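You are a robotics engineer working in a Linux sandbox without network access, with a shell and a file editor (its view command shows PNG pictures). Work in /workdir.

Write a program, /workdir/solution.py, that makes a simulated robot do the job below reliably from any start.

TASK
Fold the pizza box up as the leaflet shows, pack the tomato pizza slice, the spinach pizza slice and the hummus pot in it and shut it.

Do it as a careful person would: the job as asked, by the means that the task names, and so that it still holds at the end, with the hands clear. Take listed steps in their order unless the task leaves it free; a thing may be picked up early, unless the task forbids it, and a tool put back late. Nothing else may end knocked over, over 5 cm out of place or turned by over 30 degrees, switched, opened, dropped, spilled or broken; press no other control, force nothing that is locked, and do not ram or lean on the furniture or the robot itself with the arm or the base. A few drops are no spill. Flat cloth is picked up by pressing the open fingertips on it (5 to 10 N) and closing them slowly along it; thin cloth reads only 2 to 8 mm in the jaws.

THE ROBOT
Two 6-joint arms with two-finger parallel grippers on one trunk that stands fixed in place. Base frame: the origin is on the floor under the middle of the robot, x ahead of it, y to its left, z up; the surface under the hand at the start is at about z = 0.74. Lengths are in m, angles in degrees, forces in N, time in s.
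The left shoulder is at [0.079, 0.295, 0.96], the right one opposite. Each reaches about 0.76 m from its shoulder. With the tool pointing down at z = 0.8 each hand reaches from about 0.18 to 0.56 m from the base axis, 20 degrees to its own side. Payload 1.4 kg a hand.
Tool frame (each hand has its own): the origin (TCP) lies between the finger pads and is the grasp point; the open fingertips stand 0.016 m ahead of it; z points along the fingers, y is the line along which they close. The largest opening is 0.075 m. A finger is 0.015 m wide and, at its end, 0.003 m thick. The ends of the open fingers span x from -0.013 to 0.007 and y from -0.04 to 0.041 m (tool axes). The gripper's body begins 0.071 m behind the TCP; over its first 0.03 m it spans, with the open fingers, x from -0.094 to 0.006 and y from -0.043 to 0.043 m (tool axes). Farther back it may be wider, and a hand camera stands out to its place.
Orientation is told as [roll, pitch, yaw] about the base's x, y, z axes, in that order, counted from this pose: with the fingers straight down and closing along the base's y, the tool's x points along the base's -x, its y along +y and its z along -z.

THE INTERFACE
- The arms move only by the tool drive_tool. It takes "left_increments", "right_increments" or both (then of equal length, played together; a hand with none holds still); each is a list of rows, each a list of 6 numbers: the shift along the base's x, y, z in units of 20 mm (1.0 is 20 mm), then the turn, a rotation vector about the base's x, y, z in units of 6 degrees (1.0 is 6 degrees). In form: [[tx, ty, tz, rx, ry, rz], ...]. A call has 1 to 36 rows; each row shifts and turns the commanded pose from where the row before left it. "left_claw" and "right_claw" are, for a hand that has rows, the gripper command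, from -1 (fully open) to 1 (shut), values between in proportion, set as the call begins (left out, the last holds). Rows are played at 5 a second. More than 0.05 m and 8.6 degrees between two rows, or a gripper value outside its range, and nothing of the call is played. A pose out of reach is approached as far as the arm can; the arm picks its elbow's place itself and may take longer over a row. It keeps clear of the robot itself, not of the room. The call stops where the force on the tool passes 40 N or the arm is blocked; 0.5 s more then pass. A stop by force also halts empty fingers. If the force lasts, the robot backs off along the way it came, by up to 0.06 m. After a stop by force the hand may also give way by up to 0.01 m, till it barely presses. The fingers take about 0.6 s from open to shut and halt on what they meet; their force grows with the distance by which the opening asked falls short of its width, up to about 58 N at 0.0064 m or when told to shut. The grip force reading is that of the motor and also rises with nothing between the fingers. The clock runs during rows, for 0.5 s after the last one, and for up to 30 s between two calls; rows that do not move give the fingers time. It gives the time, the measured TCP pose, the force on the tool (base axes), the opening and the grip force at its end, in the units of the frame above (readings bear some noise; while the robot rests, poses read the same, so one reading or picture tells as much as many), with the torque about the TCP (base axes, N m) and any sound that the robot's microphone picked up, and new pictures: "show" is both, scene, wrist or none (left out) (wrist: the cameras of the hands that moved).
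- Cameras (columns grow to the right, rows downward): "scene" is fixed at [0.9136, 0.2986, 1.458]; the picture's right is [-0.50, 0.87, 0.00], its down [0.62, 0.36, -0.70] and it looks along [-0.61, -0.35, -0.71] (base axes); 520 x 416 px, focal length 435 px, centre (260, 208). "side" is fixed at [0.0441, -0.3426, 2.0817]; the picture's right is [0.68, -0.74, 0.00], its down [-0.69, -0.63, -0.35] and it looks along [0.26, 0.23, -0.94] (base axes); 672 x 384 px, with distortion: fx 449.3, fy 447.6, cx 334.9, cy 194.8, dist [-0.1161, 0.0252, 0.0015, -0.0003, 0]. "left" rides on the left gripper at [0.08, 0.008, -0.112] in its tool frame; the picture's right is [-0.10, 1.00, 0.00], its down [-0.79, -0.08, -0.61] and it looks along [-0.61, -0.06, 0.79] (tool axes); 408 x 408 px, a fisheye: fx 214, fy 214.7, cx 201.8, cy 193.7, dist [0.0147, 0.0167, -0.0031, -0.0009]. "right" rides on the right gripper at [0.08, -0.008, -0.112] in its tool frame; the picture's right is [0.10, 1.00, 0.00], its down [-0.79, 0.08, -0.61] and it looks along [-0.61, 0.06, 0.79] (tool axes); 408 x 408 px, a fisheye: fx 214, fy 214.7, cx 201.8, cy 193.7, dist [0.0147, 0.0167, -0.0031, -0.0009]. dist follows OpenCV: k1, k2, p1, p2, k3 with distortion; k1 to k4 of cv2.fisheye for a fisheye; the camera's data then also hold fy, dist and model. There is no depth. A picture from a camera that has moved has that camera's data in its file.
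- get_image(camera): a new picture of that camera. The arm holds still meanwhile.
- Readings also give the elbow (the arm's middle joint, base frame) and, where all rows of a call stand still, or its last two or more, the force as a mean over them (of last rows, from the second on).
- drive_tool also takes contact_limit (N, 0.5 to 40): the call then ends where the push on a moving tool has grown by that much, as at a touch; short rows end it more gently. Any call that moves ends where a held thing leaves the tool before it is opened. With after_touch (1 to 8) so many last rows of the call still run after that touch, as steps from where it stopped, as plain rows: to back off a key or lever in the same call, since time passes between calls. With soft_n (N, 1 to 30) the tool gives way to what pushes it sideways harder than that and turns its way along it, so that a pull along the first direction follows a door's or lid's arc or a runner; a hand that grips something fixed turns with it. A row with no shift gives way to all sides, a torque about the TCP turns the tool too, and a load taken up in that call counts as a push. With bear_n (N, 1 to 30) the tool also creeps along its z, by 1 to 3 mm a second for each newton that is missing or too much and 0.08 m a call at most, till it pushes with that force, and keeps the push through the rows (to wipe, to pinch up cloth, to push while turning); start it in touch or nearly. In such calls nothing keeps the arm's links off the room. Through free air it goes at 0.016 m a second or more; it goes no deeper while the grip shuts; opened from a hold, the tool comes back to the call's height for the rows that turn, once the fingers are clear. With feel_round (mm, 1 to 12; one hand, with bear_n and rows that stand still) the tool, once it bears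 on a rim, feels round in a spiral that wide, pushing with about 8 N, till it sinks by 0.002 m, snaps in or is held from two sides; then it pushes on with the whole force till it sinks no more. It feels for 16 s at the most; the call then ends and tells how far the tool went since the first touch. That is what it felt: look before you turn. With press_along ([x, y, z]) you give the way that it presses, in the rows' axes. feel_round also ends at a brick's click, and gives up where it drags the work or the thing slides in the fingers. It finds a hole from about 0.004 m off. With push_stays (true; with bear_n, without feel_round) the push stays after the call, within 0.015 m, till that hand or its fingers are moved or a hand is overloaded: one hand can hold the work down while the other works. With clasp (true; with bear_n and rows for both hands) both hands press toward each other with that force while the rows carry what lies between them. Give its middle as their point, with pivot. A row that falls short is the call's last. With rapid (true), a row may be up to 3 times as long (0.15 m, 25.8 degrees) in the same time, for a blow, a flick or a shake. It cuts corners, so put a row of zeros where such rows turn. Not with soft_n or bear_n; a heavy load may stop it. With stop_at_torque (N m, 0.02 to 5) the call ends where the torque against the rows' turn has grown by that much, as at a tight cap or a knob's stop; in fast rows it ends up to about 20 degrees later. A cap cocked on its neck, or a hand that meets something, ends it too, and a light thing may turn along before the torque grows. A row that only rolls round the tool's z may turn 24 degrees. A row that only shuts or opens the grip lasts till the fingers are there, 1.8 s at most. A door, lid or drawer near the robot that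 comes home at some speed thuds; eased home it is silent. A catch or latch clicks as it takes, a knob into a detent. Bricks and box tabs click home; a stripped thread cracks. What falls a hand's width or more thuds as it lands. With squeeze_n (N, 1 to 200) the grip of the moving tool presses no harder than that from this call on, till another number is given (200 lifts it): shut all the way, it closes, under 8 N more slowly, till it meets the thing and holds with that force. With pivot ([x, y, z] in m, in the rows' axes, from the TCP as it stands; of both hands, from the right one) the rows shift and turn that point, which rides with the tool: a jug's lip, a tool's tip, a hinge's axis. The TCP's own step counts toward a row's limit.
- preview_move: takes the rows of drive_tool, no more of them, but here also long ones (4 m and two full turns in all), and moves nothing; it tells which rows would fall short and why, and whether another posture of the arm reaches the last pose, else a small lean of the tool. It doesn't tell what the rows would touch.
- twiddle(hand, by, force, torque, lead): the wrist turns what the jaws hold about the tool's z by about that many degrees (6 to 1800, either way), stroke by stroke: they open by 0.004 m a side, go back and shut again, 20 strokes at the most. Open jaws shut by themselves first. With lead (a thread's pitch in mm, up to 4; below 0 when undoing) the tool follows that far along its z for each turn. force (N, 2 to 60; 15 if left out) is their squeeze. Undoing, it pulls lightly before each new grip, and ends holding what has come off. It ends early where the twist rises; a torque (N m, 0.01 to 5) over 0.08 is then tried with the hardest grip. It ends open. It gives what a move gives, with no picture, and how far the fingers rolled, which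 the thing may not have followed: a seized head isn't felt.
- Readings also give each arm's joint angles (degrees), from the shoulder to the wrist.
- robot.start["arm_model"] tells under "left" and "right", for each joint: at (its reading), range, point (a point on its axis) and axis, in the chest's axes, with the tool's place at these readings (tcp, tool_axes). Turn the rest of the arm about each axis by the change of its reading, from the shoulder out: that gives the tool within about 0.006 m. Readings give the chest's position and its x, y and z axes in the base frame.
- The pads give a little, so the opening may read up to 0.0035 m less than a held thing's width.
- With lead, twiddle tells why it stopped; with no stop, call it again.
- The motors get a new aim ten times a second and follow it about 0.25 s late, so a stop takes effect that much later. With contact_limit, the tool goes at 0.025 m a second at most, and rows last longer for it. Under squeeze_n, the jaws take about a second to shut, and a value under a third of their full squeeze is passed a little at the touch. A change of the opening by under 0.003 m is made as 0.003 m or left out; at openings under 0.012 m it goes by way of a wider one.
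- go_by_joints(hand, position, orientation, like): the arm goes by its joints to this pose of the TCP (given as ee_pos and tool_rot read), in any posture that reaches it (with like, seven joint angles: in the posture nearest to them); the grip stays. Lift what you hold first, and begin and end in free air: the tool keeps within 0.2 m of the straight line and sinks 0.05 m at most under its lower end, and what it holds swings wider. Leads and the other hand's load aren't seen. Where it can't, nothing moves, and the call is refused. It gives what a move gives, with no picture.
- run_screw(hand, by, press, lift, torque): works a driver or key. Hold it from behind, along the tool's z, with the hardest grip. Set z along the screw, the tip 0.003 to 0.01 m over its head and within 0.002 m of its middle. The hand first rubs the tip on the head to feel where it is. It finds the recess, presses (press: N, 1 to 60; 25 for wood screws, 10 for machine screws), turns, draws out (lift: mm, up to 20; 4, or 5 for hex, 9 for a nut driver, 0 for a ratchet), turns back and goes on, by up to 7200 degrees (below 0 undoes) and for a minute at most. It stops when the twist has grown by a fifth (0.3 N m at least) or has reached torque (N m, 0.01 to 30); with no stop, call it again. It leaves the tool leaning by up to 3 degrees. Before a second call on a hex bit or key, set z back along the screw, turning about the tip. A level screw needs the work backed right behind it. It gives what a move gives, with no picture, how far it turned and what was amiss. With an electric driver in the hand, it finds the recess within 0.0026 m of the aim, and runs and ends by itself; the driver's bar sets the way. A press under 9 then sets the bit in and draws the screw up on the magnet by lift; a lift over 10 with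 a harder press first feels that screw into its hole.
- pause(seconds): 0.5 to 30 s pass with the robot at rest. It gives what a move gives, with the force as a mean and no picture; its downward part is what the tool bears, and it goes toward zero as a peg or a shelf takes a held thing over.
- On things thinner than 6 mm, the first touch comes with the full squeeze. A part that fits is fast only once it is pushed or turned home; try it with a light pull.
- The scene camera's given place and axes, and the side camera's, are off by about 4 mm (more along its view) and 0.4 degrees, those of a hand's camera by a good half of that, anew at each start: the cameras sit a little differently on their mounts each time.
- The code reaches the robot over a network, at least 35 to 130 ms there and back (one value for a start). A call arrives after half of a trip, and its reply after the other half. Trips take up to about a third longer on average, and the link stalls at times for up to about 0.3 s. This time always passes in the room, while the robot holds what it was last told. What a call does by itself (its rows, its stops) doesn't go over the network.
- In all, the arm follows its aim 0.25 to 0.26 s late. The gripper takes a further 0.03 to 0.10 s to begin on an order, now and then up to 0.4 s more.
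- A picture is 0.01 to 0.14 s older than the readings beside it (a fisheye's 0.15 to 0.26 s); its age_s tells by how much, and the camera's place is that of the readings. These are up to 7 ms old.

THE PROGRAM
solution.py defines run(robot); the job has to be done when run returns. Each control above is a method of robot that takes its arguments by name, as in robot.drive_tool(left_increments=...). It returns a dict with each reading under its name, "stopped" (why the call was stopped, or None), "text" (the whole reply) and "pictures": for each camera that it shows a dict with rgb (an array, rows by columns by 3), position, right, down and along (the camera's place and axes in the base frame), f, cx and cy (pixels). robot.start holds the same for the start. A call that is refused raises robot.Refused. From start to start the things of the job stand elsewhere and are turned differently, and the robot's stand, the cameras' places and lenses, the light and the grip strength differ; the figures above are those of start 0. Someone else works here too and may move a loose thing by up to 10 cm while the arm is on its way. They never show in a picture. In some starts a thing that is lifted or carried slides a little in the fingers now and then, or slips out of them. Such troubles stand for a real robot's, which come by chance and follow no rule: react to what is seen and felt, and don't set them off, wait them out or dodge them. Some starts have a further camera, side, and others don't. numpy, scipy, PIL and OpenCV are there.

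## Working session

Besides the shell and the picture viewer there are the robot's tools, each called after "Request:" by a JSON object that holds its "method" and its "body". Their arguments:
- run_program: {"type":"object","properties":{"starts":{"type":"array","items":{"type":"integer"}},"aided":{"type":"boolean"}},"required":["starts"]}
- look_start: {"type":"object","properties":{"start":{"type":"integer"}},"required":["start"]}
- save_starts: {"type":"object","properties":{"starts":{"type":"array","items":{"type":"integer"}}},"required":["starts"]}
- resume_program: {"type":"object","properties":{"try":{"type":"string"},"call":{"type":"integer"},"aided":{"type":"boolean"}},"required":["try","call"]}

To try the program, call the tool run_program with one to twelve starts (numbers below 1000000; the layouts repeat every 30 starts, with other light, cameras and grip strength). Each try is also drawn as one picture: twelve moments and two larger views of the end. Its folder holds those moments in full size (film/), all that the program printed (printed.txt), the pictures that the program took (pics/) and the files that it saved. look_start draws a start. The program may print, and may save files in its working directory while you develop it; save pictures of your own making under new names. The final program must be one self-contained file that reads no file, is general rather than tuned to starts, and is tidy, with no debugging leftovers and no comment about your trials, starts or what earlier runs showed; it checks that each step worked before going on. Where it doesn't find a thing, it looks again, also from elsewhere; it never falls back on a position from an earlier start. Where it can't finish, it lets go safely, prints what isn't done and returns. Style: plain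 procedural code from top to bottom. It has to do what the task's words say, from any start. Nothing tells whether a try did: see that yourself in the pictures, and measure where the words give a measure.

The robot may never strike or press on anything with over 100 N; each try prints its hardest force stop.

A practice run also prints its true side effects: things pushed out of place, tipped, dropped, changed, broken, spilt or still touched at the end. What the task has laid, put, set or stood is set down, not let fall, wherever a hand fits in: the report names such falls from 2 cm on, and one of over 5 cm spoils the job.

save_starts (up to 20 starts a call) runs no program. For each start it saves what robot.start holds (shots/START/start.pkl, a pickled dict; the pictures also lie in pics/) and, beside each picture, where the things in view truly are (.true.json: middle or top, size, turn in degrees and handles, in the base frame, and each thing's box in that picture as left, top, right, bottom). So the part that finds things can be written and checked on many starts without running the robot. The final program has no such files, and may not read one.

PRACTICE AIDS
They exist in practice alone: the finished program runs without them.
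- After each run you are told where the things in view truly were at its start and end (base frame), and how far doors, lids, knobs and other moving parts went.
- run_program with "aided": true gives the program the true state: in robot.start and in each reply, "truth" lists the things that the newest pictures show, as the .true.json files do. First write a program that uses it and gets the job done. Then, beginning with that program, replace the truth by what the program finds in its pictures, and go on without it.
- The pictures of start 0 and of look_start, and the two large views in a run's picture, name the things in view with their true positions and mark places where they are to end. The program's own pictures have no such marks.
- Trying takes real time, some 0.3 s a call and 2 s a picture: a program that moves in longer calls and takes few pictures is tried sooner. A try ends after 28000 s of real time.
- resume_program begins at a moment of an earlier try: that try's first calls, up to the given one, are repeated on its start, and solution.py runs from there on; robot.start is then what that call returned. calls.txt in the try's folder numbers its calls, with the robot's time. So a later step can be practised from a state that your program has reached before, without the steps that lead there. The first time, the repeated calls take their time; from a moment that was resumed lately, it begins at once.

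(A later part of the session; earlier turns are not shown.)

```bash
cd /workdir && wc -l src/*.py && cat src/c_arm.py
```

```text
   161 src/a_geom.py
   391 src/b_track.py
   345 src/c_arm.py
   234 src/d_see.py
   237 src/dev.py
   164 src/e_place.py
   409 src/f_fold.py
   313 src/g_pack.py
   110 src/h_shut.py
    54 src/i_main.py
  2418 total
from b_track import *


# ---------------------------------------------------------------- the arms

HANDS = ("left", "right")
OTHER = dict(zip(HANDS, HANDS[::-1]))
JOINTS = [0, 1, 3, 4, 5, 6]
STIFFNESS = np.array([80.0, 80, 80, 10, 10, 10])       # N m per radian
FLEX = np.array([0.03, 0.035, 0.065, 0.065, 0.1, 0])   # the share of a joint's give that its reading misses
MOST_LEAD, MOST_GAP = 15.0, 0.15                       # how far a command may lead: degrees a joint, m at the tool
STRETCHED = 24.0                                       # degrees: an elbow straighter than this is of no use
TIP = (0, 0, 16)                                       # mm: between the fingertips, in the tool's frame
WIDEST = 75.0                                          # mm
TABLE = 0.74
SHORTFALL = re.compile(r"out of reach.*\(row (\d+): (.*); short by ([\d.]+) m and ([\d.]+) degrees")

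world = {}                                             # the robot, its last reply and all that is known of the scene


class Halted(Exception):
    """A move ended against something, or what the hand worked on was not as it should be."""


class NotDone(Exception):
    """A step could not be finished."""


def start_arms(robot):
    reply = robot.start
    world.update(robot=robot, reply=reply, heard="")
    for hand in HANDS:
        model = reply["arm_model"][hand]
        chest = pose(reply["chest position"], np.array(reply["chest axes"]).T)
        u, _, vt = np.linalg.svd(chest[:3, :3] @ np.array(model["tool_axes"]).T)
        world[hand] = {
            "points": apply(chest, np.array(model["point"])[JOINTS]),
            "axes": np.array([unit(chest[:3, :3] @ model["axis"][k]) for k in JOINTS]),
            "at": np.array(model["at"])[JOINTS], "range": np.array(model["range"])[JOINTS],
            "tool": pose(apply(chest, model["tcp"]), u @ vt),
            "command": read_pose(reply, hand), "adrift": False,
            "offset": np.zeros(6),                     # true joint angles less those read
            "lag": np.array([[0.33, 1.05, 0.45, 0.55, 0.75, 0.45],           # command less reading, turning up
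                             [-0.37, -1.15, -0.9, -0.47, -0.8, -0.6]]),      # and turning down
            "push": np.zeros(6),                       # force and torque that the tool is asked to exert
        }
        world[hand]["range"][2, 0] = STRETCHED


def forward(hand, joints):
    """The tool's pose at these joint angles, and its Jacobian."""
    arm = world[hand]
    T, points, axes = np.eye(4), [], []
    for point, axis, angle in zip(arm["points"], arm["axes"], joints - arm["at"]):
        points.append(apply(T, point))
        axes.append(T[:3, :3] @ axis)
        T = T @ about(point, axis * angle)
    T = T @ arm["tool"]
    return T, np.hstack([np.cross(axes, T[:3, 3] - points), axes]).T


def pose_error(goal, T):
    return np.r_[goal[:3, 3] - T[:3, 3], cv2.Rodrigues(goal[:3, :3] @ T[:3, :3].T)[0].ravel()]


def solve(hand, goal, joints):
    """Joint angles for a tool pose, from a guess near by, and whether they meet it."""
    for _ in range(25):
        T, J = forward(hand, joints)
        error = pose_error(goal, T)
        if np.abs(error).max() < 2e-5:
            return joints, True
        step = np.degrees(np.linalg.solve(J.T @ J + 1e-6 * np.eye(6), J.T @ error))
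        joints = joints + step / max(1.0, np.abs(step).max() / 25)
    return joints, False


def reach_for(hand, goal, joints):
    """Joint angles for the next pose of a path; at the end of its reach, the tool leans rather than falls short."""
    limits = world[hand]["range"] + world[hand]["offset"][:, None] + [2, -2]
    found, met = solve(hand, goal, joints)
    if met and np.array_equal(found, np.clip(found, *limits.T)):
        return found
    weight = np.repeat([1, 0.04], 3)
    for _ in range(8):
        T, J = forward(hand, joints)
        error = pose_error(goal, T) * weight
        bounds = np.radians(limits.T - joints)
        joints = joints + 0.7 * np.degrees(lsq_linear(J * weight[:, None], error, bounds, "bvls").x)
    if np.linalg.norm(error) > 0.015:
        raise Halted("a pose is out of reach")
    return joints


def joint_room(hand, goal):
    """By how many degrees the joints stay within their ranges at a pose; below zero where it is out of reach."""
    arm = world[hand]
    way = goal[:3, 3] - arm["points"][0]
    heading = np.degrees(np.arctan2(way[1], way[0])) * np.sign(arm["axes"][0][2])
    joints, met = solve(hand, goal, np.array([heading, 45.0, 90, 45, 90, 0]))
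    joints = (joints - arm["offset"] + 180) % 360 - 180
    return np.minimum(joints - arm["range"][:, 0], arm["range"][:, 1] - joints).min() if met else -90.0


def read_joints(hand):
    reply = world["reply"]
    return solve(hand, read_pose(reply, hand), np.array(reply[hand + "_joint angles"])[JOINTS])[0]


def give(hand, joints, push):
    """How far each joint's command has to lead for the tool to push with this force and torque."""
    J = forward(hand, joints)[1]
    lead = J.T @ push / STIFFNESS
    return np.degrees(lead) / max(1.0, np.degrees(np.abs(lead).max()) / MOST_LEAD, np.linalg.norm(J[:3] @ lead) / MOST_GAP)


def true_joints(hand):
    joints = read_joints(hand) + world[hand]["offset"]
    return joints - FLEX * give(hand, joints, world[hand]["push"])


def true_pose(hand):
    return forward(hand, true_joints(hand))[0]


def correct(hand, T, joints):
    """Learn the joints' offsets from where the tool is found to be at these angles."""
    world[hand]["offset"] = world[hand]["offset"] + solve(hand, T, joints)[0] - joints


def opening(hand):
    return world["reply"][hand + "_opening"] * 1000


def wrench(T, at, force):
    """Force and torque about the TCP, for a force in the box's axes at a point of the tool (mm), and a torque if given."""
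    load = (np.r_[force, 0, 0, 0][:6].reshape(2, 3) @ world["box"][:3, :3].T).ravel()
    return load + np.r_[0, 0, 0, np.cross(T[:3, :3] @ mm(*at), load[:3])]


def between(a, b, step, turn_step=4.0):
    """Poses from after a up to b, evenly spaced."""
    shift, spin = b[:3, 3] - a[:3, 3], turn_vector(b[:3, :3] @ a[:3, :3].T)
    count = int(max(1, np.ceil(np.linalg.norm(shift) / step), np.ceil(np.linalg.norm(spin) / turn_step)))
    return [pose(a[:3, 3] + shift * k / count, turn(spin * k / count) @ a[:3, :3]) for k in range(1, count + 1)]


def command_pose(hand, joints):
    limits = world[hand]["range"]
    return forward(hand, np.clip(joints, limits[:, 0] + 1.5, limits[:, 1] - 1.5))[0]


def commands_for(hand, path, pushes):
    """Commands that make the soft, rubbing joints follow a path of true poses and exert the given pushes."""
    arm = world[hand]
    joints = [true_joints(hand)]
    for goal in path:
        joints.append(reach_for(hand, goal, joints[-1]))
    joints = np.array(joints)
    loads = [(1 + FLEX) * give(hand, q, push) for q, push in zip(joints, [arm["push"]] + pushes)]
    steps = np.diff(joints, axis=0)
    middle, half = arm["lag"].mean(0), (arm["lag"][0] - arm["lag"][1]) / 2
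    aims, lead = [], np.zeros(6)
    for k in range(len(steps)):
        ahead = steps[k:k + 3].sum(0) if k + 1 < len(steps) else steps[max(0, k - 2):].sum(0)
        lead = np.where(np.abs(ahead) > 0.06, np.sign(ahead), lead * 0.7)
        if k == 0:
            aims.append(joints[0] + middle + half * lead * 0.8 + loads[0])
        aims.append(joints[k + 1] + middle + half * lead + loads[k + 1])
    arm["push"] = pushes[-1]
    return [command_pose(hand, q - arm["offset"]) for q in aims], joints


def fell_short(hand, reply, poses):
    """After a row that the arm could not reach, note what is commanded now. Gives the poses left, moved off what was in the way."""
    row, reason, far, angle = SHORTFALL.search(reply["text"]).groups()
    a, b = poses[int(row) - 1:int(row) + 1]
    step = pose_error(b, a)
    sizes = np.array([np.linalg.norm(step[:3]) * 1000, np.degrees(np.linalg.norm(step[3:]))])
    share = np.clip(1 - sizes @ [float(far) * 1000, float(angle)] / (sizes @ sizes + 1e-9), 0, 1)
    world[hand].update(command=pose(a[:3, 3] + share * step[:3], turn(share * np.degrees(step[3:])) @ a[:3, :3]), adrift=True)
    if "body" not in reason and "joint" not in reason:
        raise Halted(reason)
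    away = [1, 0, 0] if "body" in reason else unit(world[hand]["points"][1] - b[:3, 3])
    return [pose(0.005 * np.array(away)) @ T for T in poses[int(row):]]


def play(hand, poses, jaws=None, **options):
    """Send commanded poses to a hand. Gives whether all were played; a push that is only held up is no reason to halt."""
    arm, shortfalls = world[hand], 0
    bearing = arm["push"].any() or np.linalg.norm(arm["command"][:3, 3] - world["reply"][hand + "_ee_pos"]) > 0.03
    if jaws is not None:
        options[hand + "_claw"] = float(np.clip(1 - 2 * jaws / WIDEST, -1, 1))
    while poses:
        path = [arm["command"]]
        for goal in poses:
            path += between(path[-1], goal, 0.045, 8.0)
        steps = [pose_error(b, a) for a, b in zip(path, path[1:37])]
        options[hand + "_increments"] = [np.r_[step[:3] / 0.02, np.degrees(step[3:]) / 6].round(5).tolist() for step in steps]
        arm["command"], poses = path[len(steps)], path[37:]
        reply = world["reply"] = world["robot"].drive_tool(**options)
        world["heard"] += " ".join(line for line in reply["text"].split("\n") if line.startswith("heard"))
        if reply["stopped"]:
            pushes = {one: world[one]["push"] for one in HANDS}
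            for one in HANDS:
                world[one].update(command=read_pose(reply, one), push=np.zeros(6), adrift=False)
            if pushes[OTHER[hand]].any():
                lean_on(OTHER[hand], pushes[OTHER[hand]])
            if "left the tool" in reply["stopped"] or "blocked" in reply["stopped"] and bearing:
                return False
            raise Halted(reply["stopped"])
        if SHORTFALL.search(reply["text"]):
            poses, shortfalls = fell_short(hand, reply, path), shortfalls + 1
            if shortfalls > 6:
                raise Halted("a pose was out of reach")
    return True


def restart_command(hand):
    """Make the commanded pose known again after the arm has fallen short of it."""
    reply = world["reply"]
    world["reply"] = world["robot"].go_by_joints(hand=hand, position=reply[hand + "_ee_pos"], orientation=reply[hand + "_tool_rot"],
                                                 like=reply[hand + "_joint angles"])
    world[hand].update(command=read_pose(reply, hand), push=np.zeros(6), adrift=False)


def lean_on(hand, push):
    """Exert a force and torque from where the tool stands."""
    arm = world[hand]
    for _ in range(3):
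        joints, arm["push"] = true_joints(hand), push
        if play(hand, [command_pose(hand, joints - arm["offset"] + arm["lag"].mean(0) + (1 + FLEX) * give(hand, joints, push))] * 2):
            return
    raise Halted("a push could not be kept up")


def follow(hand, path, push=(0, 0, 0), at=TIP, jaws=None, rest=1, fade=4, **options):
    """Take the tool along true poses, one a row, while its push (N, box axes) goes over to the given ones."""
    arm = world[hand]
    forces = np.broadcast_to(np.asarray(push, float), (len(path), np.shape(push)[-1]))
    for _ in range(4):
        shares = np.minimum(1, np.arange(1, len(path) + 1) / min(len(path), fade))
        pushes = [arm["push"] * (1 - share) + share * wrench(T, at, force) for T, force, share in zip(path, forces, shares)]
        commands, joints = commands_for(hand, path, pushes)
        if play(hand, commands + commands[-1:] * rest, jaws, **options):
            return joints
        here = true_pose(hand)
        nearest = np.argmin([np.linalg.norm(pose_error(T, here) * [1, 1, 1, 0.1, 0.1, 0.1]) for T in path])
        left = np.minimum(np.arange(nearest, max(len(path), nearest + 3)), len(path) - 1)
        path, forces = [path[k] for k in left], forces[left]
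    raise Halted("the move was cut short again and again")


def stay(hand, rows, push=(0, 0, 0), **options):
    follow(hand, [true_pose(hand)] * rows, push, **options)


def move(hand, *goals, step=0.02, **options):
    """Go through free air by way of these poses, easing in at the end, and learn how far the joints lag."""
    arm, path = world[hand], [true_pose(hand)]
    for goal in goals:
        if len(path) == 1 or np.abs(pose_error(goal, path[-1])).max() > 1e-4:
            path += between(path[-1], goal, step, 5.0)
    last = pose_error(path[-1], path[-2])
    ending = [pose(path[-1][:3, 3] - last[:3] * f, turn(-np.degrees(last[3:]) * f) @ path[-1][:3, :3]) for f in (0.45, 0.15, 0)]
    joints = follow(hand, path[1:-1] + ending, **options)
    if len(joints) > 4 and "push" not in options and not arm["adrift"]:
        reached = read_joints(hand)
        lag, last = solve(hand, arm["command"], reached)[0] - reached, joints[-1] - joints[-4]
        for j in np.where((np.abs(last) > 0.4) & (np.abs(last) < 5))[0]:
            way = int(last[j] < 0)
            if abs(lag[j] - arm["lag"][way, j]) < 1.0:
                arm["lag"][way, j] += 0.3 * np.clip(lag[j] - arm["lag"][way, j], -0.5, 0.5)


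def settle(hand, goal, within=1.2):
    """Nudge the tool till it is within so many mm of its goal; a joint that has hardly any way to go is left alone."""
    arm = world[hand]
    weight = np.array([1000, 1000, 700, 60, 60, 40.0])
    middle, half = arm["lag"].mean(0), (arm["lag"][0] - arm["lag"][1]) / 2
    for _ in range(4):
        joints = read_joints(hand)
        T, J = forward(hand, joints + arm["offset"])
        error = pose_error(goal, T) * weight
        if np.linalg.norm(error[:3]) < within and np.linalg.norm(error[3:]) < 1.5:
            break
        used = np.ones(6, bool)
        while True:
            step = np.zeros(6)
            step[used] = np.degrees(np.linalg.lstsq(J[:, used] * weight[:, None], error, rcond=0.002)[0])
            size = np.where(used, np.abs(step), np.inf)
            if size.min() > 0.2 or used.sum() == 2:
                break
            used[size.argmin()] = False
        aims = [joints + middle + f * step + g * half * np.sign(step) for f, g in ((0, 0.6), (0.6, 0.9), (1, 0.95))]
        play(hand, [command_pose(hand, q) for q in aims])


def steer(hand, path, pushes, at=TIP, extra=(0, 0, 0), gain=0.5, **options):
    """Follow a short stretch in touch with the work. Gives the push to add on the next one, to make up what it fell short."""
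    pushes = np.array(pushes, float)
    pushes[..., :3] += extra
    follow(hand, path, pushes, at, **options)
    T, J = forward(hand, true_joints(hand))
    J = J[:3] + np.cross(J[3:].T, T[:3, :3] @ mm(*at)).T
    short = apply(path[-1], mm(*at)) - apply(T, mm(*at))
    more = np.clip(gain * np.linalg.solve(J @ (J / STIFFNESS).T, short) @ world["box"][:3, :3], -1.5, 1.5)
    world[hand]["push"] = world[hand]["push"] + wrench(T, at, more)
    return extra + more


# Poses over the box are given in mm in its frame.

def facing(yaw=0, lean=0, tilt=0):
    """The tool's axes: turned by yaw, its fingertips tilted away from the robot and then leant toward the front wall."""
    return turn([lean, 0, 0]) @ turn([0, -tilt, 0]) @ tool_matrix(0, 0, yaw)


def spot(point, axes, at=TIP, frame=None):
    """The tool's pose that has a point of it at a place over the box, or in another frame."""
    return (world["box"] if frame is None else frame) @ pose(mm(*point) - axes @ mm(*at), axes)


def where(hand, at=TIP):
    return apply(inverse(world["box"]) @ true_pose(hand), mm(*at)) * 1000


def raised(T, height):
    return pose(mm(0, 0, height)) @ T


def lifted(T, height):
    """The pose, raised if need be till the fingertips are so many mm over the table."""
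    return raised(T, max(0, height - (apply(T, mm(*TIP))[2] - TABLE) * 1000))


def approach(hand, goal, height=105, **options):
    """Go to a pose by way of a safe height."""
    move(hand, lifted(true_pose(hand), height), lifted(goal, height), goal, step=0.03, **options)


def stretches(way, rows):
    """The rows of numbers that lead evenly from each line of a table to the next."""
    way = np.array(way, float)
    return [np.linspace(a, b, rows + 1)[1:] for a, b in zip(way, way[1:])]
```

```bash
cd /workdir && cat src/d_see.py
```

```text
from c_arm import *


# ---------------------------------------------------------------- looking

JOINT_DOUBT = np.array([0.3, 0.5, 0.5, 0.8, 0.8, 0.8])     # degrees by which a joint's offset may change between looks
LOOKOUTS = ((0.36, 0.33, 20, -10), (0.47, 0.12, 28, -10), (0.36, 0.0, 10, -10), (0.26, 0.17, 0, 0), (0.52, 0.0, 35, -25))
CELLS = np.stack(np.meshgrid(np.arange(0.15, 0.8, 0.01), np.arange(0.06, 0.5, 0.01), TABLE + np.arange(0.005, 0.1, 0.015), indexing="ij"), -1)


def view_of(camera, picture, doubt=1.0):
    if camera in HANDS:
        T, J = forward(camera, true_joints(camera))
        J = J * np.repeat([np.pi / 180, 1], 3)[:, None] * JOINT_DOUBT * doubt
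        view = make_view(picture, T @ world[camera]["mount"], T[:3, 3], J @ J.T + np.diag(np.repeat([0.001, 0.1], 3)) ** 2)
        return dict(view, camera=camera, joints=true_joints(camera))
    T = world["cameras"].get(camera, camera_pose(picture))
    spread = [0.001, 0.06] if camera in world["cameras"] else [0.004, 0.35]
    return dict(make_view(picture, T, T[:3, 3], np.diag(np.repeat(spread, 3)) ** 2), camera=camera)


def take_view(camera, doubt=1.0):
    return view_of(camera, world["robot"].get_image(camera=camera)["pictures"][camera], doubt)


def adopt(view):
    """Keep what a fit has shown about a camera's place."""
    if view["camera"] in HANDS:
        correct(view["camera"], view["pose"] @ inverse(world[view["camera"]]["mount"]), view["joints"])
    else:
        world["cameras"].setdefault(view["camera"], view["pose"])


def level(T):
    return pose([*T[:2, 3], TABLE], turn([0, 0, heading(T)]))


def heading(T):
    return np.degrees(np.arctan2(T[1, 0], T[0, 0]))


def expect(name, angle, doubt):
    """Note the angle that a crease should have now, for the next look to check."""
    world["angles"][name], world["doubts"][name], world["play"][name] = float(angle), doubt, 2.0


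def track(**angles):
    """Note the angles that the hands hold these creases at, so nearly that the next look only has to adjust them."""
    for name, angle in angles.items():
        world["angles"][name], world["play"][name] = float(angle), 1.5 if name == "back" else 4.0
        world["doubts"].pop(name, None)


def best_angles(views, box, angles, name):
    """Try all angles of a crease that is in doubt; those of the front and back walls go together with the bend above."""
    def rated(tries, index, reach):
        surprise = np.array([sum((one[key] - world["angles"][key]) ** 2 for key in one) for one in tries]) / world["doubts"][name] ** 2
        return scan_angles(views, box, [{**angles, **one} for one in tries], index, reach) - np.minimum(4, surprise / 2)

    def refined(one):
        spread = {**dict.fromkeys(HINGES, 0.1), **dict.fromkeys(one, 6.0)}
        found = fit_box([dict(view) for view in views], box, {**angles, **one}, [1e-4] * 3 + [0.01] * 3, spread, (8, 6, 4, 2))[1]
        return {key: found[key] for key in one}

    index = EDGES[edges_moved_by([name]) & ~edges_moved_by({"flap"} & set(world["doubts"]) - {name})]
    if name not in ("front", "back"):
        tries = [{name: angle} for angle in np.arange(-60 if "ear" in name else 0, min(150, world["angles"][name] + 1.4 * world["doubts"][name]), 2.0)]
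        return tries[np.argmax(np.convolve(np.pad(rated(tries, index, 1.5), 1, "edge"), [1, 2, 1], "valid"))]
    best = []
    for walls in np.arange(0, 108, 3.0).reshape(-1, 4):
        tries = [{"front": wall, "top": bend / 2, "inner": bend / 2} if name == "front" else {"back": wall, "lid": bend / 2}
                 for wall in walls[walls < 97] for bend in np.arange(0, 196, 6.0)]
        best.append(refined(tries[np.argmax(rated(tries, index[::2], 3.0))]))
    return best[np.argmax(rated(best, index, 1.5))]


def fit_state(views, box, shift):
    """The box's pose and angles that fit the views best, and the share of its edges that are found with them."""
    angles, doubts = dict(world["angles"]), world["doubts"]
    box_spread = [shift, shift, 0.0002, 0.1, 0.1, shift * 300]
    sure = EDGES[~edges_moved_by(doubts)]
    box, angles, _ = fit_box(views, box, angles, box_spread, world["play"], (14, 9, 6, 4), sure)
    scanned = [name for name in HINGES if name in doubts and name not in ("top", "inner")]
    for name in scanned * min(len(scanned), 2):
        angles.update(best_angles(views, box, angles, name))
    box, angles, _ = fit_box(views, box, angles, box_spread, {**world["play"], **dict.fromkeys(doubts, 6.0)}, (4, 3, 2))
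    found, due = edge_support([view for view in views if view["camera"] in HANDS], box, angles)
    return box, angles, found.sum() / (due.sum() + 10)


def look(*cameras, shift=0.002):
    """Take pictures and bring up to date where the box and the hands are; search if the box is not where it was."""
    views = [take_view(camera) for camera in cameras]
    given = [view["pose"] for view in views]
    box, angles, share = fit_state(views, world["box"], shift)
    if share < 0.56:
        others = [dict(view, pose=T) for view, T in zip(views, given)]
        others += [take_view(camera) for camera in world["cameras"] if camera not in cameras]
        again = fit_state(others, search_box(others, world["box"], world["angles"], 0.14, 30), 0.01)
        if again[2] > share:
            views, (box, angles, share) = others, again
    world["share"] = share
    if share < 0.45:
        raise Halted("the box was not seen")
    moved = np.linalg.norm(box[:2, 3] - world["box"][:2, 3])
    world.update(box=level(box), angles=angles, doubts={})
    for view in views:
        adopt(view)
    if moved > 0.03 + shift:
        raise Halted("the box has been moved")
    return views


def calibrate_mount(hand, reply):
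    """Measure a hand camera's place from a picture of its open fingers, and keep the clearest result."""
    arm, picture = world[hand], reply["pictures"][hand]
    given = inverse(read_pose(reply, hand)) @ camera_pose(picture)
    mount, share = fit_mount(picture, given, 1 if hand == "right" else -1)
    if share > arm.get("mount share", -1):
        arm["mount"], arm["mount share"] = mount if share > 0.5 else given, share


def over_table(x, y, z, tilt=0, yaw=0):
    return pose([x, y, z], turn([0, 0, yaw]) @ facing(tilt=tilt))


def find_blank():
    """Find the flat blank with all cameras, and with it where each camera truly is. Gives the views."""
    for x, y in ((0.29, 0.0), (0.25, 0.12), (0.33, -0.06)):
        move("right", over_table(x, -0.24 - y / 2, 0.97, 10), jaws=WIDEST, step=0.035)
        move("left", over_table(x, 0.13 + y, 0.97, 10), jaws=WIDEST, step=0.035)
        world["cameras"] = {}
        fixed = [take_view(camera) for camera in world["robot"].start["pictures"] if camera not in HANDS]
        box = search_box(fixed, pose([0.44, -0.12, TABLE]), world["angles"], 0.28, 180)
        views = list(fixed)
        for hand in HANDS:
            reply = dict(world["reply"], **world["robot"].get_image(camera=hand))
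            calibrate_mount(hand, reply)
            view = view_of(hand, reply["pictures"][hand], 3.0)
            view["pose"] = box @ inverse(search_box([view], box, world["angles"], 0.06, 8)) @ view["pose"]
            fit_box([view], box, world["angles"], [1e-4] * 3 + [0.01] * 3, world["play"], (14, 9, 6, 4))
            views.append(view)
        box, _, share = fit_state(views, box, 0.02)
        if share > 0.6:
            world["box"] = level(box)
            for view in views:
                adopt(view)
            return views
    raise NotDone("the box's blank was not found")


def table_end(views, axis, places, across):
    """Where along x or y, among these places, the pale table begins."""
    points = np.full((len(places), len(across), 3), TABLE)
    points[..., axis], points[..., 1 - axis] = places[:, None], across
    step, score = np.eye(3)[axis] * 0.008, 0
    for view in views:
        pale = 1 - ramp(view["brown"], 0.15, 0.3)
        score = score + (seen_at(view, pale * view["free"], points + step) * seen_at(view, 1 - pale, points - step)).mean(1)
    score = np.convolve(score, [1, 2, 3, 2, 1], "same") / 9
    return places[score.argmax()] if score.max() > 0.25 else places[0]


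def box_points(box):
    """Points along the edges of the box as it is folded now, if it stood at this place."""
    panels = placed_panels(box, world["angles"])[EDGE_PANEL[::2]]
    return np.einsum("nij,nj->ni", panels[:, :3, :3], EDGE_POINT[::2]) + panels[:, :3, 3]


def food_rim(name, T, margin=0.0):
    """Points round the top and the bottom of a piece."""
    size = FOOD_SIZE[name]
    corners = np.sign(RING[3::6]) * (size / 2 + margin)
    rim = RING * (size[0] / 2 + margin) if name == POT else np.linspace(corners, np.roll(corners, 1, 0), 20).reshape(-1, 3)
    return apply(T, np.vstack([rim, rim - [0, 0, size[2]]]))


def carve(view):
    """Strike out of the map of other things all cells round which a view shows only the table, the box or the food."""
    shapes = [apply(T, np.c_[outline, np.zeros(len(outline))])
              for T, (_, _, _, outline) in zip(placed_panels(world["box"], world["angles"]), PANELS.values())]
    known = np.zeros(view["brown"].shape, np.uint8)
    for shape in shapes + [food_rim(name, T, 0.008) for name, T in world["food"].items()]:
        rim = np.linspace(shape, np.roll(shape, 1, 0), 6).reshape(-1, 3)
        pixels = project(view["picture"], apply(inverse(view["pose"]), rim))
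        cv2.fillConvexPoly(known, cv2.convexHull(pixels.round().astype(np.int32)), 1)
    clear = view["free"] * np.maximum(cv2.dilate(known, np.ones((5, 5), np.uint8)), view["brown"] < 0.27)
    room = cv2.distanceTransform(clear.astype(np.uint8), cv2.DIST_L2, 3) / view["picture"]["f"]
    world["taken"] &= seen_at(view, room, CELLS) * np.linalg.norm(CELLS - view["pose"][:3, 3], axis=-1) < 0.005


def obstacles(without=None):
    """A search tree of points on the things on the table: all but the box, or all but one piece of food."""
    taken = world["taken"]
    standing = cv2.morphologyEx(taken[..., :2].all(2).astype(np.uint8), cv2.MORPH_OPEN, np.ones((3, 3), np.uint8))
    points = [CELLS[taken & (cv2.distanceTransform(1 - standing, cv2.DIST_L2, 3) < 2.5)[..., None]], [[0, 0, 0]]]
    points += [food_rim(name, T, margin) for name, T in world["food"].items() if name != without for margin in (0, -0.012)]
    if without:
        points += [box_points(world["box"])] + [food_rim(name, world["box"] @ T) for name, T in world["packed"].items()]
    return cKDTree(np.vstack(points))


def in_box(T):
    return (np.abs(apply(inverse(world["box"]), T[:3, 3])[:2]) < (0.091, 0.081)).all()


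def find_food(name, views, near=pose([0.5, 0.12, TABLE]), reach=0.34):
    """Search the table, or the neighbourhood of a place, for a piece of food. Gives whether it showed clearly."""
    T = level(near) @ pose([0, 0, FOOD_SIZE[name][2] + CARD * (reach < 0.2 and in_box(near))])
    T, score = search_food(views, name, T, reach, 180 if reach > 0.05 else 15)
    if score > 0.55:
        world["food"][name] = T
    return score > 0.55


def survey():
    """Find the blank, the food, the table's ends and what else stands on it."""
    world.update(angles=dict.fromkeys(HINGES, 0.0), play=dict.fromkeys(HINGES, 0.2), doubts={}, food={}, packed={}, attempts=[], box=np.eye(4))
    for hand in HANDS:
        calibrate_mount(hand, world["robot"].start)
    views = find_blank()
    for x, y, tilt, yaw in LOOKOUTS[:2]:
        move("left", over_table(x, y, 0.98, tilt, yaw), step=0.035)
        views += look("left")[:1]
    for name in FOOD_SIZE:
        find_food(name, [view for view in views if view["camera"] != "right"])
    world["near edge"] = table_end(views, 0, np.arange(0.08, 0.45, 0.002), np.arange(-0.45, 0.3, 0.01))
    world["wall"] = table_end(views, 1, np.arange(-0.8, -0.3, 0.002), world["near edge"] + np.arange(0.02, 0.35, 0.01))
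    world["far limit"] = box_points(world["box"])[:, 0].max() + 0.03
    world["taken"] = CELLS[..., 0] > world["near edge"] + 0.015
    for view in views:
        if view["camera"] in HANDS:
            carve(view)
    return views
```

```bash
cd /workdir && cat src/f_fold.py
```

```text
from e_place import *


# ---------------------------------------------------------------- folding the box

SIDES, WINGS = ("near side", "far side"), ("far wing", "near wing")
EARS = ("far back ear", "near back ear", "near front ear", "far front ear")
LATCHED = {"top": 82.0, "inner": 97.0, **dict.fromkeys(("front", *SIDES, *EARS[2:]), 89.5)}
STARTED = 9                                            # degrees from which a finger can push a panel up by its edge


def ray(angle):
    return np.array([cosd(angle), sind(angle)])


def sprung_back(angle):
    return max(0.0, 0.64 * (angle - 17))


def crease_frame(name, along):
    """In the box's frame: x runs out over the flat panel and y along its crease. Also the panel's length and width (mm)."""
    _, point, axis, outline = PANELS[name]
    C = pose(point + np.abs(axis) * along / 1000, np.stack([np.cross([0, 0, 1.0], axis), -axis, [0, 0, 1]], 1))
    length, width = np.ptp(outline @ C[:2, :2], axis=0) * 1000
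    return C, length - 2.8 * (name == "inner"), width


def first_lift(name, along, inside):
    """Start a flat panel: pinch it from so many mm inside its crease to its edge, and roll the hand over the inner finger."""
    C, length, _ = crease_frame(name, along)
    axes = turn(2.3 * C[:3, 1]) @ facing(90 * abs(C[0, 0]))
    inner, wide = -np.sign(axes[:, 1] @ C[:3, 0]), length + 13
    trail = []

    def at(z, jaws=wide):
        return spot(apply(C, mm(-inside, 0, z + 1.3)) * 1000, axes, (0, inner * jaws / 2, 16))

    approach("right", at(25), jaws=wide, squeeze_n=200)
    look("right")
    if (world["box"] @ C)[0, 3] < world["near edge"] + 0.01:
        raise Halted("the crease is not over the table")
    move("right", at(8), step=0.01)
    settle("right", at(8))
    world["play"][name] = 3.0
    move("right", at(0), step=0.003, push=(0, 0, 0))
    follow("right", [at(0)] * 3, (0, 0, -12))
    follow("right", [at(0, wide - 11 * min(1, k / 4)) for k in range(7)], (0, 0, -12), jaws=0, squeeze_n=9)
    T = true_pose("right")
    follow("right", [T] * 4, (0, 0, -24))
    follow("right", [T] * 2, (0, 0, -24), jaws=0, squeeze_n=17)
    T = inverse(world["box"]) @ true_pose("right")
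    print(f"pinched {opening('right') - length:.1f}, inner finger at", (apply(inverse(C) @ T, mm(0, inner * opening("right") / 2, 16)) * 1000).round(1))
    pivot, angle = apply(T, mm(0, inner * opening("right") / 2, 16)) * 1000, 0
    while angle < 42 and opening("right") > 0.6 * length:
        finger = (0, inner * opening("right") / 2, 16)
        follow("right", [spot(pivot, turn(-C[:3, 1] * (angle + k)) @ T[:3, :3], finger) for k in (2, 4, 6)],
               (0, 0, -24 + 0.3 * max(0, angle - 12)), finger)
        angle += 6
        trail.append(round(opening("right") - length, 1))
    print("rolled", trail)
    world["angles"][name] += sprung_back(angle - 6 * (opening("right") < 0.6 * length))
    world["play"][name] = 1.0
    T = true_pose("right")
    follow("right", [T] * 3 + [raised(T, z) for z in (2, 4, 6)], jaws=opening("right") + 8, squeeze_n=200)
    play("right", [world["right"]["command"]] * 2, WIDEST)
    move("right", T @ pose([0, 0, -0.045]), at(70))


def start_panel(name, along, stage):
    for inside in (2, 3.5, 0.5):
        if world["angles"][name] < STARTED:
            place_box(stage)
            park("left")
            first_lift(name, along, inside)


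def sweep(name, along, axes, top):
    """With the outer finger, push a started panel over to an angle from which it springs back to where it belongs."""
    C, length, width = crease_frame(name, along)
    finger = (7 * (abs(axes[2, 0]) > 0.1), np.sign(axes[:, 1] @ C[:3, 0]) * WIDEST / 2, 16)
    axes, start, bias = turn(4 * C[:3, 1]) @ axes, world["angles"][name], 0.0
    edge = length * ray(start) + 1.3 * ray(start - 90)
    lap = min(14.0, edge[1])                           # how far the fingertip reaches down past the edge
    grip = min(3.8, 1.5 + 2.5 * cosd(start))

    def at(out, up):
        return spot(apply(C, mm(out + bias, 0, up)) * 1000, axes, finger)

    def here():
        return apply(inverse(C), where("right", finger) / 1000)[::2] * 1000 - [bias, 0]

    def state():
        """The panel's angle as the fingertip tells it, and how far from the crease that bears on it."""
        out, up = here()
        if out > 1.3:
            return np.degrees(np.arctan2(up + lap, out) + 1.3 / length), np.clip(up if out < 8 else length, length - lap - 6, length - lap)
        return np.degrees(np.arctan2(up, out) + 1.3 / np.hypot(out, up)), np.hypot(out, up)

    def place(angle, lever):
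        return 1.3 * ray(angle - 90) + (length * ray(angle) - [0, lap] if angle < 90 else lever * ray(angle))

    def force(angle, lever, extra):
        moment = 0.88 * width * ramp(angle - start, -4, 17 + 0.56 * start) + 150 * (name in SIDES) * ramp(angle, 133, 142)
        if angle >= 90:
            return (moment / lever + extra) * ray(angle + 90) - ray(angle) * np.clip(1 + 0.4 * (lever - length + 10), 0.5, 3)
        inward = max(moment / length / max(sind(angle), 0.85), grip * (angle < 60)) + extra * sind(angle)
        return np.array([-1, np.clip(((moment / length + extra) / inward - sind(angle)) / max(cosd(angle), 0.5), -0.3, 0.3)]) * inward

    def go(places, forces, fade):
        follow("right", [at(*p) for p in places], np.array(forces) @ C[:3, [0, 2]].T, finger, fade=fade)

    touch = edge - [0, lap]
    approach("right", at(edge[0] + 9, 70), jaws=WIDEST, squeeze_n=200)
    look("right")
    move("right", at(*touch + [9, 1]), step=0.01)
    settle("right", at(*touch + [9, 0]), 2)
    expect(name, start, 90)
    go([touch + [max(0, 9 - 3 * k), 0] for k in range(8)], [(-grip * ramp(k, 2, 5), 0) for k in range(8)], 1)
    if start < 35:
        bias = np.clip(here()[0] - edge[0], -6, 3)
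    extra, checks = 0.8, [70, 115] * (name in WINGS)
    for _ in range(40):
        if checks and (state()[0] > checks[0] or extra > 3):
            track(**{name: state()[0]})
            look("right", shift=0.005)
            checks, bias = checks[1:], 0.0
            print("felt", state())
            expect(name, start, 90)
        angle, lever = state()
        if angle > top - 2 or extra > 4.4:
            break
        step = np.clip(0.6 * (top - angle), 4, 11)
        angles = angle + step * np.array([0.33, 0.67, 1])
        go([place(a, lever) for a in angles], [force(a, lever, extra) for a in angles], 2)
        extra = np.clip(0.95 * extra + 0.07 * (0.8 * step - state()[0] + angle), -2, 4.5)
    angle, lever = state()
    print(f"swept to {angle:.0f} lever {lever:.0f} extra {extra:.1f}")
    angles = np.linspace(angle, max(sprung_back(angle) - 2, 60), 7)[1:]
    go([place(a, lever) for a in angles], [force(a, lever, 0) * share for a, share in zip(angles, np.linspace(0.6, 0, 6))], 1)
    (out, up), bias = place(angles[-1], lever), 0.0
    move("right", at(out + 12, up + 6), at(out + 14, 90), step=0.01)
    expect(name, sprung_back(angle), 25)


def raise_side(name, stage, lifts, hold, tilt):
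    for panel in lifts:
        start_panel(panel, 0, stage)
    if STARTED <= world["angles"][name] < 84:
        place_box(stage)
        approach("right", spot((-110 if "near" in name else 110, -100, 110), facing(90, 28)))
        press_down("left", *hold, facing(0, -35, tilt), 25)
        sweep(name, -35, facing(90, 28), 155 if world["angles"][name] < 60 else 162)
        for end in ("front", "back"):
            expect(name.replace("side", end + " ear"), -20, 25)
        look("right")
        let_up("left")
    return world["angles"][name] >= 84 and min(world["angles"][panel] for panel in lifts) >= STARTED


def raise_near_side():
    return raise_side("near side", "start", ["near side"], (0, 60), 12)


def raise_far_side():
    return raise_side("far side", "sides", ["far side", "inner"], (-45, 50), 0)


def twist_ear(name):
    """Pinch an ear from above and turn it in about its crease."""
    out, ahead = 1 if "far" in name else -1, 1 if "front" in name else -1
    lever, side = 44 if out > 0 else 33, PANELS[name][0]

    def at(angle, z, aside=0.0):
        way = ahead * (90 + out * angle)
        return spot((out * (91.5 + aside) + lever * cosd(way), ahead * 78.3 + lever * sind(way), z), facing(way - 180 * (out > 0)))

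    start = next((a for a in np.arange(max(world["angles"][name], -25), 90, 3) if joint_room("right", at(a, 60)) > 4), 90)
    aside = 36 * cosd(world["angles"][side]) + lever * sind(start - world["angles"][name]) / max(cosd(start), 0.5)
    approach("right", at(start, 68, aside), jaws=50, squeeze_n=200)
    look("right")
    move("right", at(start, 32, aside), step=0.01)
    settle("right", at(start, 31, aside), 2)
    expect(name, start, 90)
    follow("right", [at(start, 31, aside * share) for share in (1, 1, 1, 0.7, 0.4, 0, 0)], jaws=0, squeeze_n=16)
    for a, b in ((start, 110), (110, 162), (162, 92)):
        follow("right", [at(angle, 31) for angle in np.linspace(a, b, int(abs(b - a) / 7) + 2)[1:]])
    follow("right", [at(92, 31)] * 3, jaws=20, squeeze_n=200)
    move("right", at(92, 100))
    expect(name, 84, 25)
    look("right", shift=0.005)


def fold_ears():
    place_box("ears")
    approach("right", spot((0, -130, 120), facing(45)))
    press_down("left", 55, 172, facing(0, -42), 16)
    for name in EARS:
        if world["angles"][name] < 74:
            twist_ear(name)
    approach("right", spot((-10, -35, 110), facing(0, 17)))
    let_up("left")
    world["angles"].update(inner=10.0, top=-2.0)
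    return min(world["angles"][name] for name in EARS) >= 74


def wall_top(angle):
    """Where the front wall's upper crease is (v, z) at this angle of the wall."""
    return np.array([81.5, 1.3]) + 49.1 * ray(angle)


def front_bend():
    """How far the inner wall is turned over against the front wall."""
    return world["angles"]["top"] + world["angles"]["inner"]


def expect_front(wall, bend):
    for name, angle in (("front", wall), ("top", bend / 2), ("inner", bend / 2)):
        expect(name, angle, 20)


def scoop():
    """Get the fingertips under the inner wall's edge and lift the whole front of the blank."""
    def at(v, z):
        return spot((-10, v, z), facing(0, -30))

    approach("left", at(196, 30), jaws=0, squeeze_n=200)
    look("left")
    move("left", at(196, 5), step=0.008)
    settle("left", at(196, 3), 2)
    expect_front(38, 22)
    for way in ([(196, 3, 0, 0), (183, 2.5, -1, 0), (179, 15, -1.5, 0), (174, 29, -2, 0), (168, 39.5, -2.3, 0)],
                [(168, 39.5, -2, 0), (152, 56, -2.5, 0), (130, 70, -2.5, 0), (105, 79, -2.5, -0.5), (85, 81, -2.5, -1)]):
        extra = np.zeros(3)
        for rows in stretches(way, 4):
            extra = steer("left", [at(*row[:2]) for row in rows], np.c_[np.zeros(4), rows[:, 2:]], extra=extra)
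    follow("left", [at(*row) for row in np.linspace((95, 84), (150, 100), 5)])
    move("left", spot((-30, 120, 125), facing(0, -5, 15)))
    look("left", "right")


def prebend(short):
    """Clamp the inner wall and the wall's top, so many mm short of the front wall, and bend them over against that."""
    def at(wall, slope, back=0):
        return spot((-10 - 0.27 * back, *(wall_top(wall) + (short + back) * ray(slope))), facing(0, slope - 90, 15))

    def now():
        return world["angles"]["front"], world["angles"]["front"] + front_bend()

    approach("left", at(*now(), 70), jaws=36, squeeze_n=200)
    look("left")
    wall, slope = now()
    move("left", at(wall, slope), step=0.01)
    settle("left", at(wall, slope))
    expect_front(23, 70)
    peek("left", "in")
    follow("left", [at(wall, slope)] * 5, jaws=0)
    peek("left", "clamped")
    way = [(wall, slope, 2), (0.6 * wall, 0.6 * slope + 40, 6), (0.25 * wall, 100, 9), (2, 112, 11), (2, 117, 12), (12, 108, 3), (27, 98, -1)]
    for rows in stretches(way, 5):
        if where("left")[2] < wall_top(wall)[1] + short + 16:
            follow("left", [at(*row[:2]) for row in rows], [(0, *(row[2] * ray(row[0] - 90))) for row in rows])
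            peek("left", f"{rows[-1, :2]}")
    stay("left", 3, jaws=36)
    move("left", true_pose("left") @ pose([0, 0, -0.07]), spot((-30, 120, 125), facing(0, -5, 15)))
    look("left", "right")


def roll():
    """With the outer finger, stand the front wall up; with the other, turn the inner wall down and squeeze it home."""
    def at(v, z, lean, jaws):
        return spot((-10, v, z), facing(0, -lean, 15), (0, jaws / 2, 16))

    def behind(wall):
        return wall_top(wall) - 11 * ray(wall) + (1.3 + 8 * sind(max(0, 50 - wall))) * ray(wall - 90)

    def astride(bend):
        """One fingertip behind the standing wall, the other on the inner wall: place, lean, opening and the push needed."""
        v, z = wall_top(88) + 6.8 * ray(88 + min(0.72 * bend, 92)) + 33 * ray(88 + bend) + 1.3 * ray(bend)
        low, load = min(z, np.interp(bend, [60, 110], [38, 33])), ramp(bend - bent, 0, 55)
        return 85, low, np.degrees(np.arctan2(z - low, 85 - v)), np.hypot(z - low, 85 - v), 3.2 * load - 4.4, -6 * load

    start, bent = world["angles"]["front"], min(front_bend(), 85)
    first = astride(max(bent - 12, 50))
    approach("left", at(*behind(start) + [55, 58], 40, WIDEST), jaws=WIDEST, squeeze_n=200)
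    look("left")
    move("left", at(*behind(start) + [10, -2], 40, WIDEST), step=0.01)
    expect_front(50, 95)
    way = [(*behind(start) + [10, -2], 40, WIDEST, 0, 0)]
    way += [(*behind(wall), np.interp(wall, [start, 88], [40, first[2]]), WIDEST, *ray(wall + 90) * np.interp(wall, [start, 75, 88], [0.5, 4, 4.4]))
            for wall in np.linspace(start, 88, 6)[1:]]
    way += [(*first[:3], jaws, *first[4:]) for jaws in np.linspace(WIDEST, first[3], 4)[1:]]
    way += [astride(bend) for bend in np.linspace(max(bent - 12, 50), 128, 6)[1:]] + [(85, z, 0, 36, -1, -7) for z in (20, 11, 10)]
    extra = np.zeros(3)
    for rows in stretches(way, 4):
        finger = (0, rows[-1, 3] / 2, 16)
        extra = 0.7 * steer("left", [at(*row[:4]) for row in rows], np.c_[np.zeros(4), rows[:, 4:]], finger, extra, 0.35, jaws=rows[-1, 3])
        peek("left", f"{rows[-1, :4].round()}", finger)
        if where("left", finger)[2] > rows[-1, 1] + 16:
            break
    height = where("left")[2]
    for squeeze in (15, 26, 36, 46, 58):
        if height < 25 and opening("left") > 11:
            follow("left", [spot((-10, 76, height), facing(tilt=15))] * 6, jaws=0, squeeze_n=squeeze)
            peek("left", f"squeeze {squeeze}")
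    home = height < 25 and 5 < opening("left") < 11
    for squeeze in (26, 20, 15, 11) if home else ():
        follow("left", [spot((-10, 77, where("left")[2]), facing(tilt=15))] * 5, (0, 0, -13), jaws=0, squeeze_n=squeeze)
        peek("left", f"ease {squeeze}")
    stay("left", 4, jaws=36 if home else WIDEST, squeeze_n=200)
    move("left", raised(true_pose("left"), 75) @ pose([0, 0, -0.015]))
    return home


def seat():
    """Press the front wall's top down so that the tabs go into their slots."""
    def at(z):
        return spot((0, 78, z), facing(-90, -8))

    approach("left", at(95), jaws=60, squeeze_n=200)
    look("left")
    move("left", at(61), step=0.01)
    settle("left", at(60))
    move("left", at(54), step=0.003, push=(0, 0, 0))
    for press in (7, 14, 21):
        follow("left", [at(53)] * 4, (0, 0, -press))
        peek("left", f"press {press}")
    let_up("left", 110)
    look("left")


def fold_front():
    if front_bend() < 165:
        place_box("front")
        approach("left", spot((0, 190, 110), facing(0, -30)))
        press_down("right", -10, -35, facing(0, 17), 22)
        if world["angles"]["front"] < 15:
            scoop()
        short = 3.5
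        for _ in range(3):
            before = front_bend()
            if before < 58 and world["angles"]["front"] + before > 30:
                prebend(short)
                short += 3 if front_bend() < before + 10 else -2.5
        world["heard"] = ""
        if front_bend() >= 50 and roll():
            world["angles"].update(LATCHED)
            world["doubts"] = {}
        else:
            look("left", "right")
        let_up("right")
    if front_bend() >= 165:
        park("right")
        seat()
    if world["heard"].count("click") >= 2:
        world["angles"].update(LATCHED)
        world["play"].update(dict.fromkeys(LATCHED, 0.05))
    return front_bend() >= 165 and world["heard"].count("click") >= 2


def raise_lid_parts():
    for name, along, stage in (("near wing", -220, "near wing"), ("far wing", -220, "lid"), ("flap", 0, "lid")):
        start_panel(name, along, stage)
    place_box("lid")
    approach("right", spot((60, -260, 110), facing(90, 12)))
    press_down("left", 0, -58, facing(0, -20), 26)
    for name, pull in zip(WINGS, (2.5, -2.5)):
        if STARTED <= world["angles"][name] < 84:
            brace("left", (pull, 0, -26))
            sweep(name, -187, facing(90, 12), 165)
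            look("right", shift=0.004)
    if STARTED <= world["angles"]["flap"] < 32:
        brace("left", (0, -2, -26))
        sweep("flap", 0, facing(), 100)
        look("right", shift=0.004)
    let_up("left")
    return min(world["angles"][name] for name in WINGS) >= 84 and world["angles"]["flap"] >= 32


def raise_back():
    """Take the lid by its flap and swing it up, taut, so that the back wall folds; then bend the flap in."""
    crease = (0, 0, 30)

    def at(angle, lean, back=0):
        return spot((-20, -81.5 - 202.7 * cosd(angle), 1.3 + 202.7 * sind(angle)), facing(0, lean, 30), (0, 0, 30 + back))

    start = world["angles"]["back"] + 0.76 * world["angles"]["lid"]
    lean = np.interp(start, [0, 45], [15, -5])
    approach("right", at(start, lean, 80), 105 + 3 * start, jaws=66, squeeze_n=200)
    look("right")
    move("right", at(start, lean, 2), step=0.01)
    settle("right", at(start, lean, 1), 2)
    follow("right", [at(start, lean)] * 8, jaws=0, squeeze_n=30)
    for name, angle in (("back", 40), ("lid", 2), ("flap", 45)):
        expect(name, angle, 15)
    way = [(start, lean, 4, 0)] + [row for row in [(20, 8, 4, 0.6), (45, -2, 4, 0.9), (70, -12, 4, 1)] if row[0] > start + 5]
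    for rows in stretches(way + [(97, -22, 4, 1.2), (97, -22, 4, 1.2), (70, -28, 2, 0), (48, -52, 2, -1), (48, -25, 1, -0.5), (48, -5, 0, 0)], 9):
        if opening("right") > 1.2:
            follow("right", [at(*row[:2]) for row in rows], [(0, *(pull * ray(180 - a) + lift * ray(90 - a))) for a, _, pull, lift in rows], crease)
    stay("right", 3, jaws=60, squeeze_n=200)
    move("right", true_pose("right") @ pose([0, 0, -0.06]))
    look("right")


def stand_back():
    place_box("lid")
    press_down("left", 0, -10, facing(0, -27, 8), 18)
    raise_back()
    let_up("left")
    return world["angles"]["back"] >= 28
```

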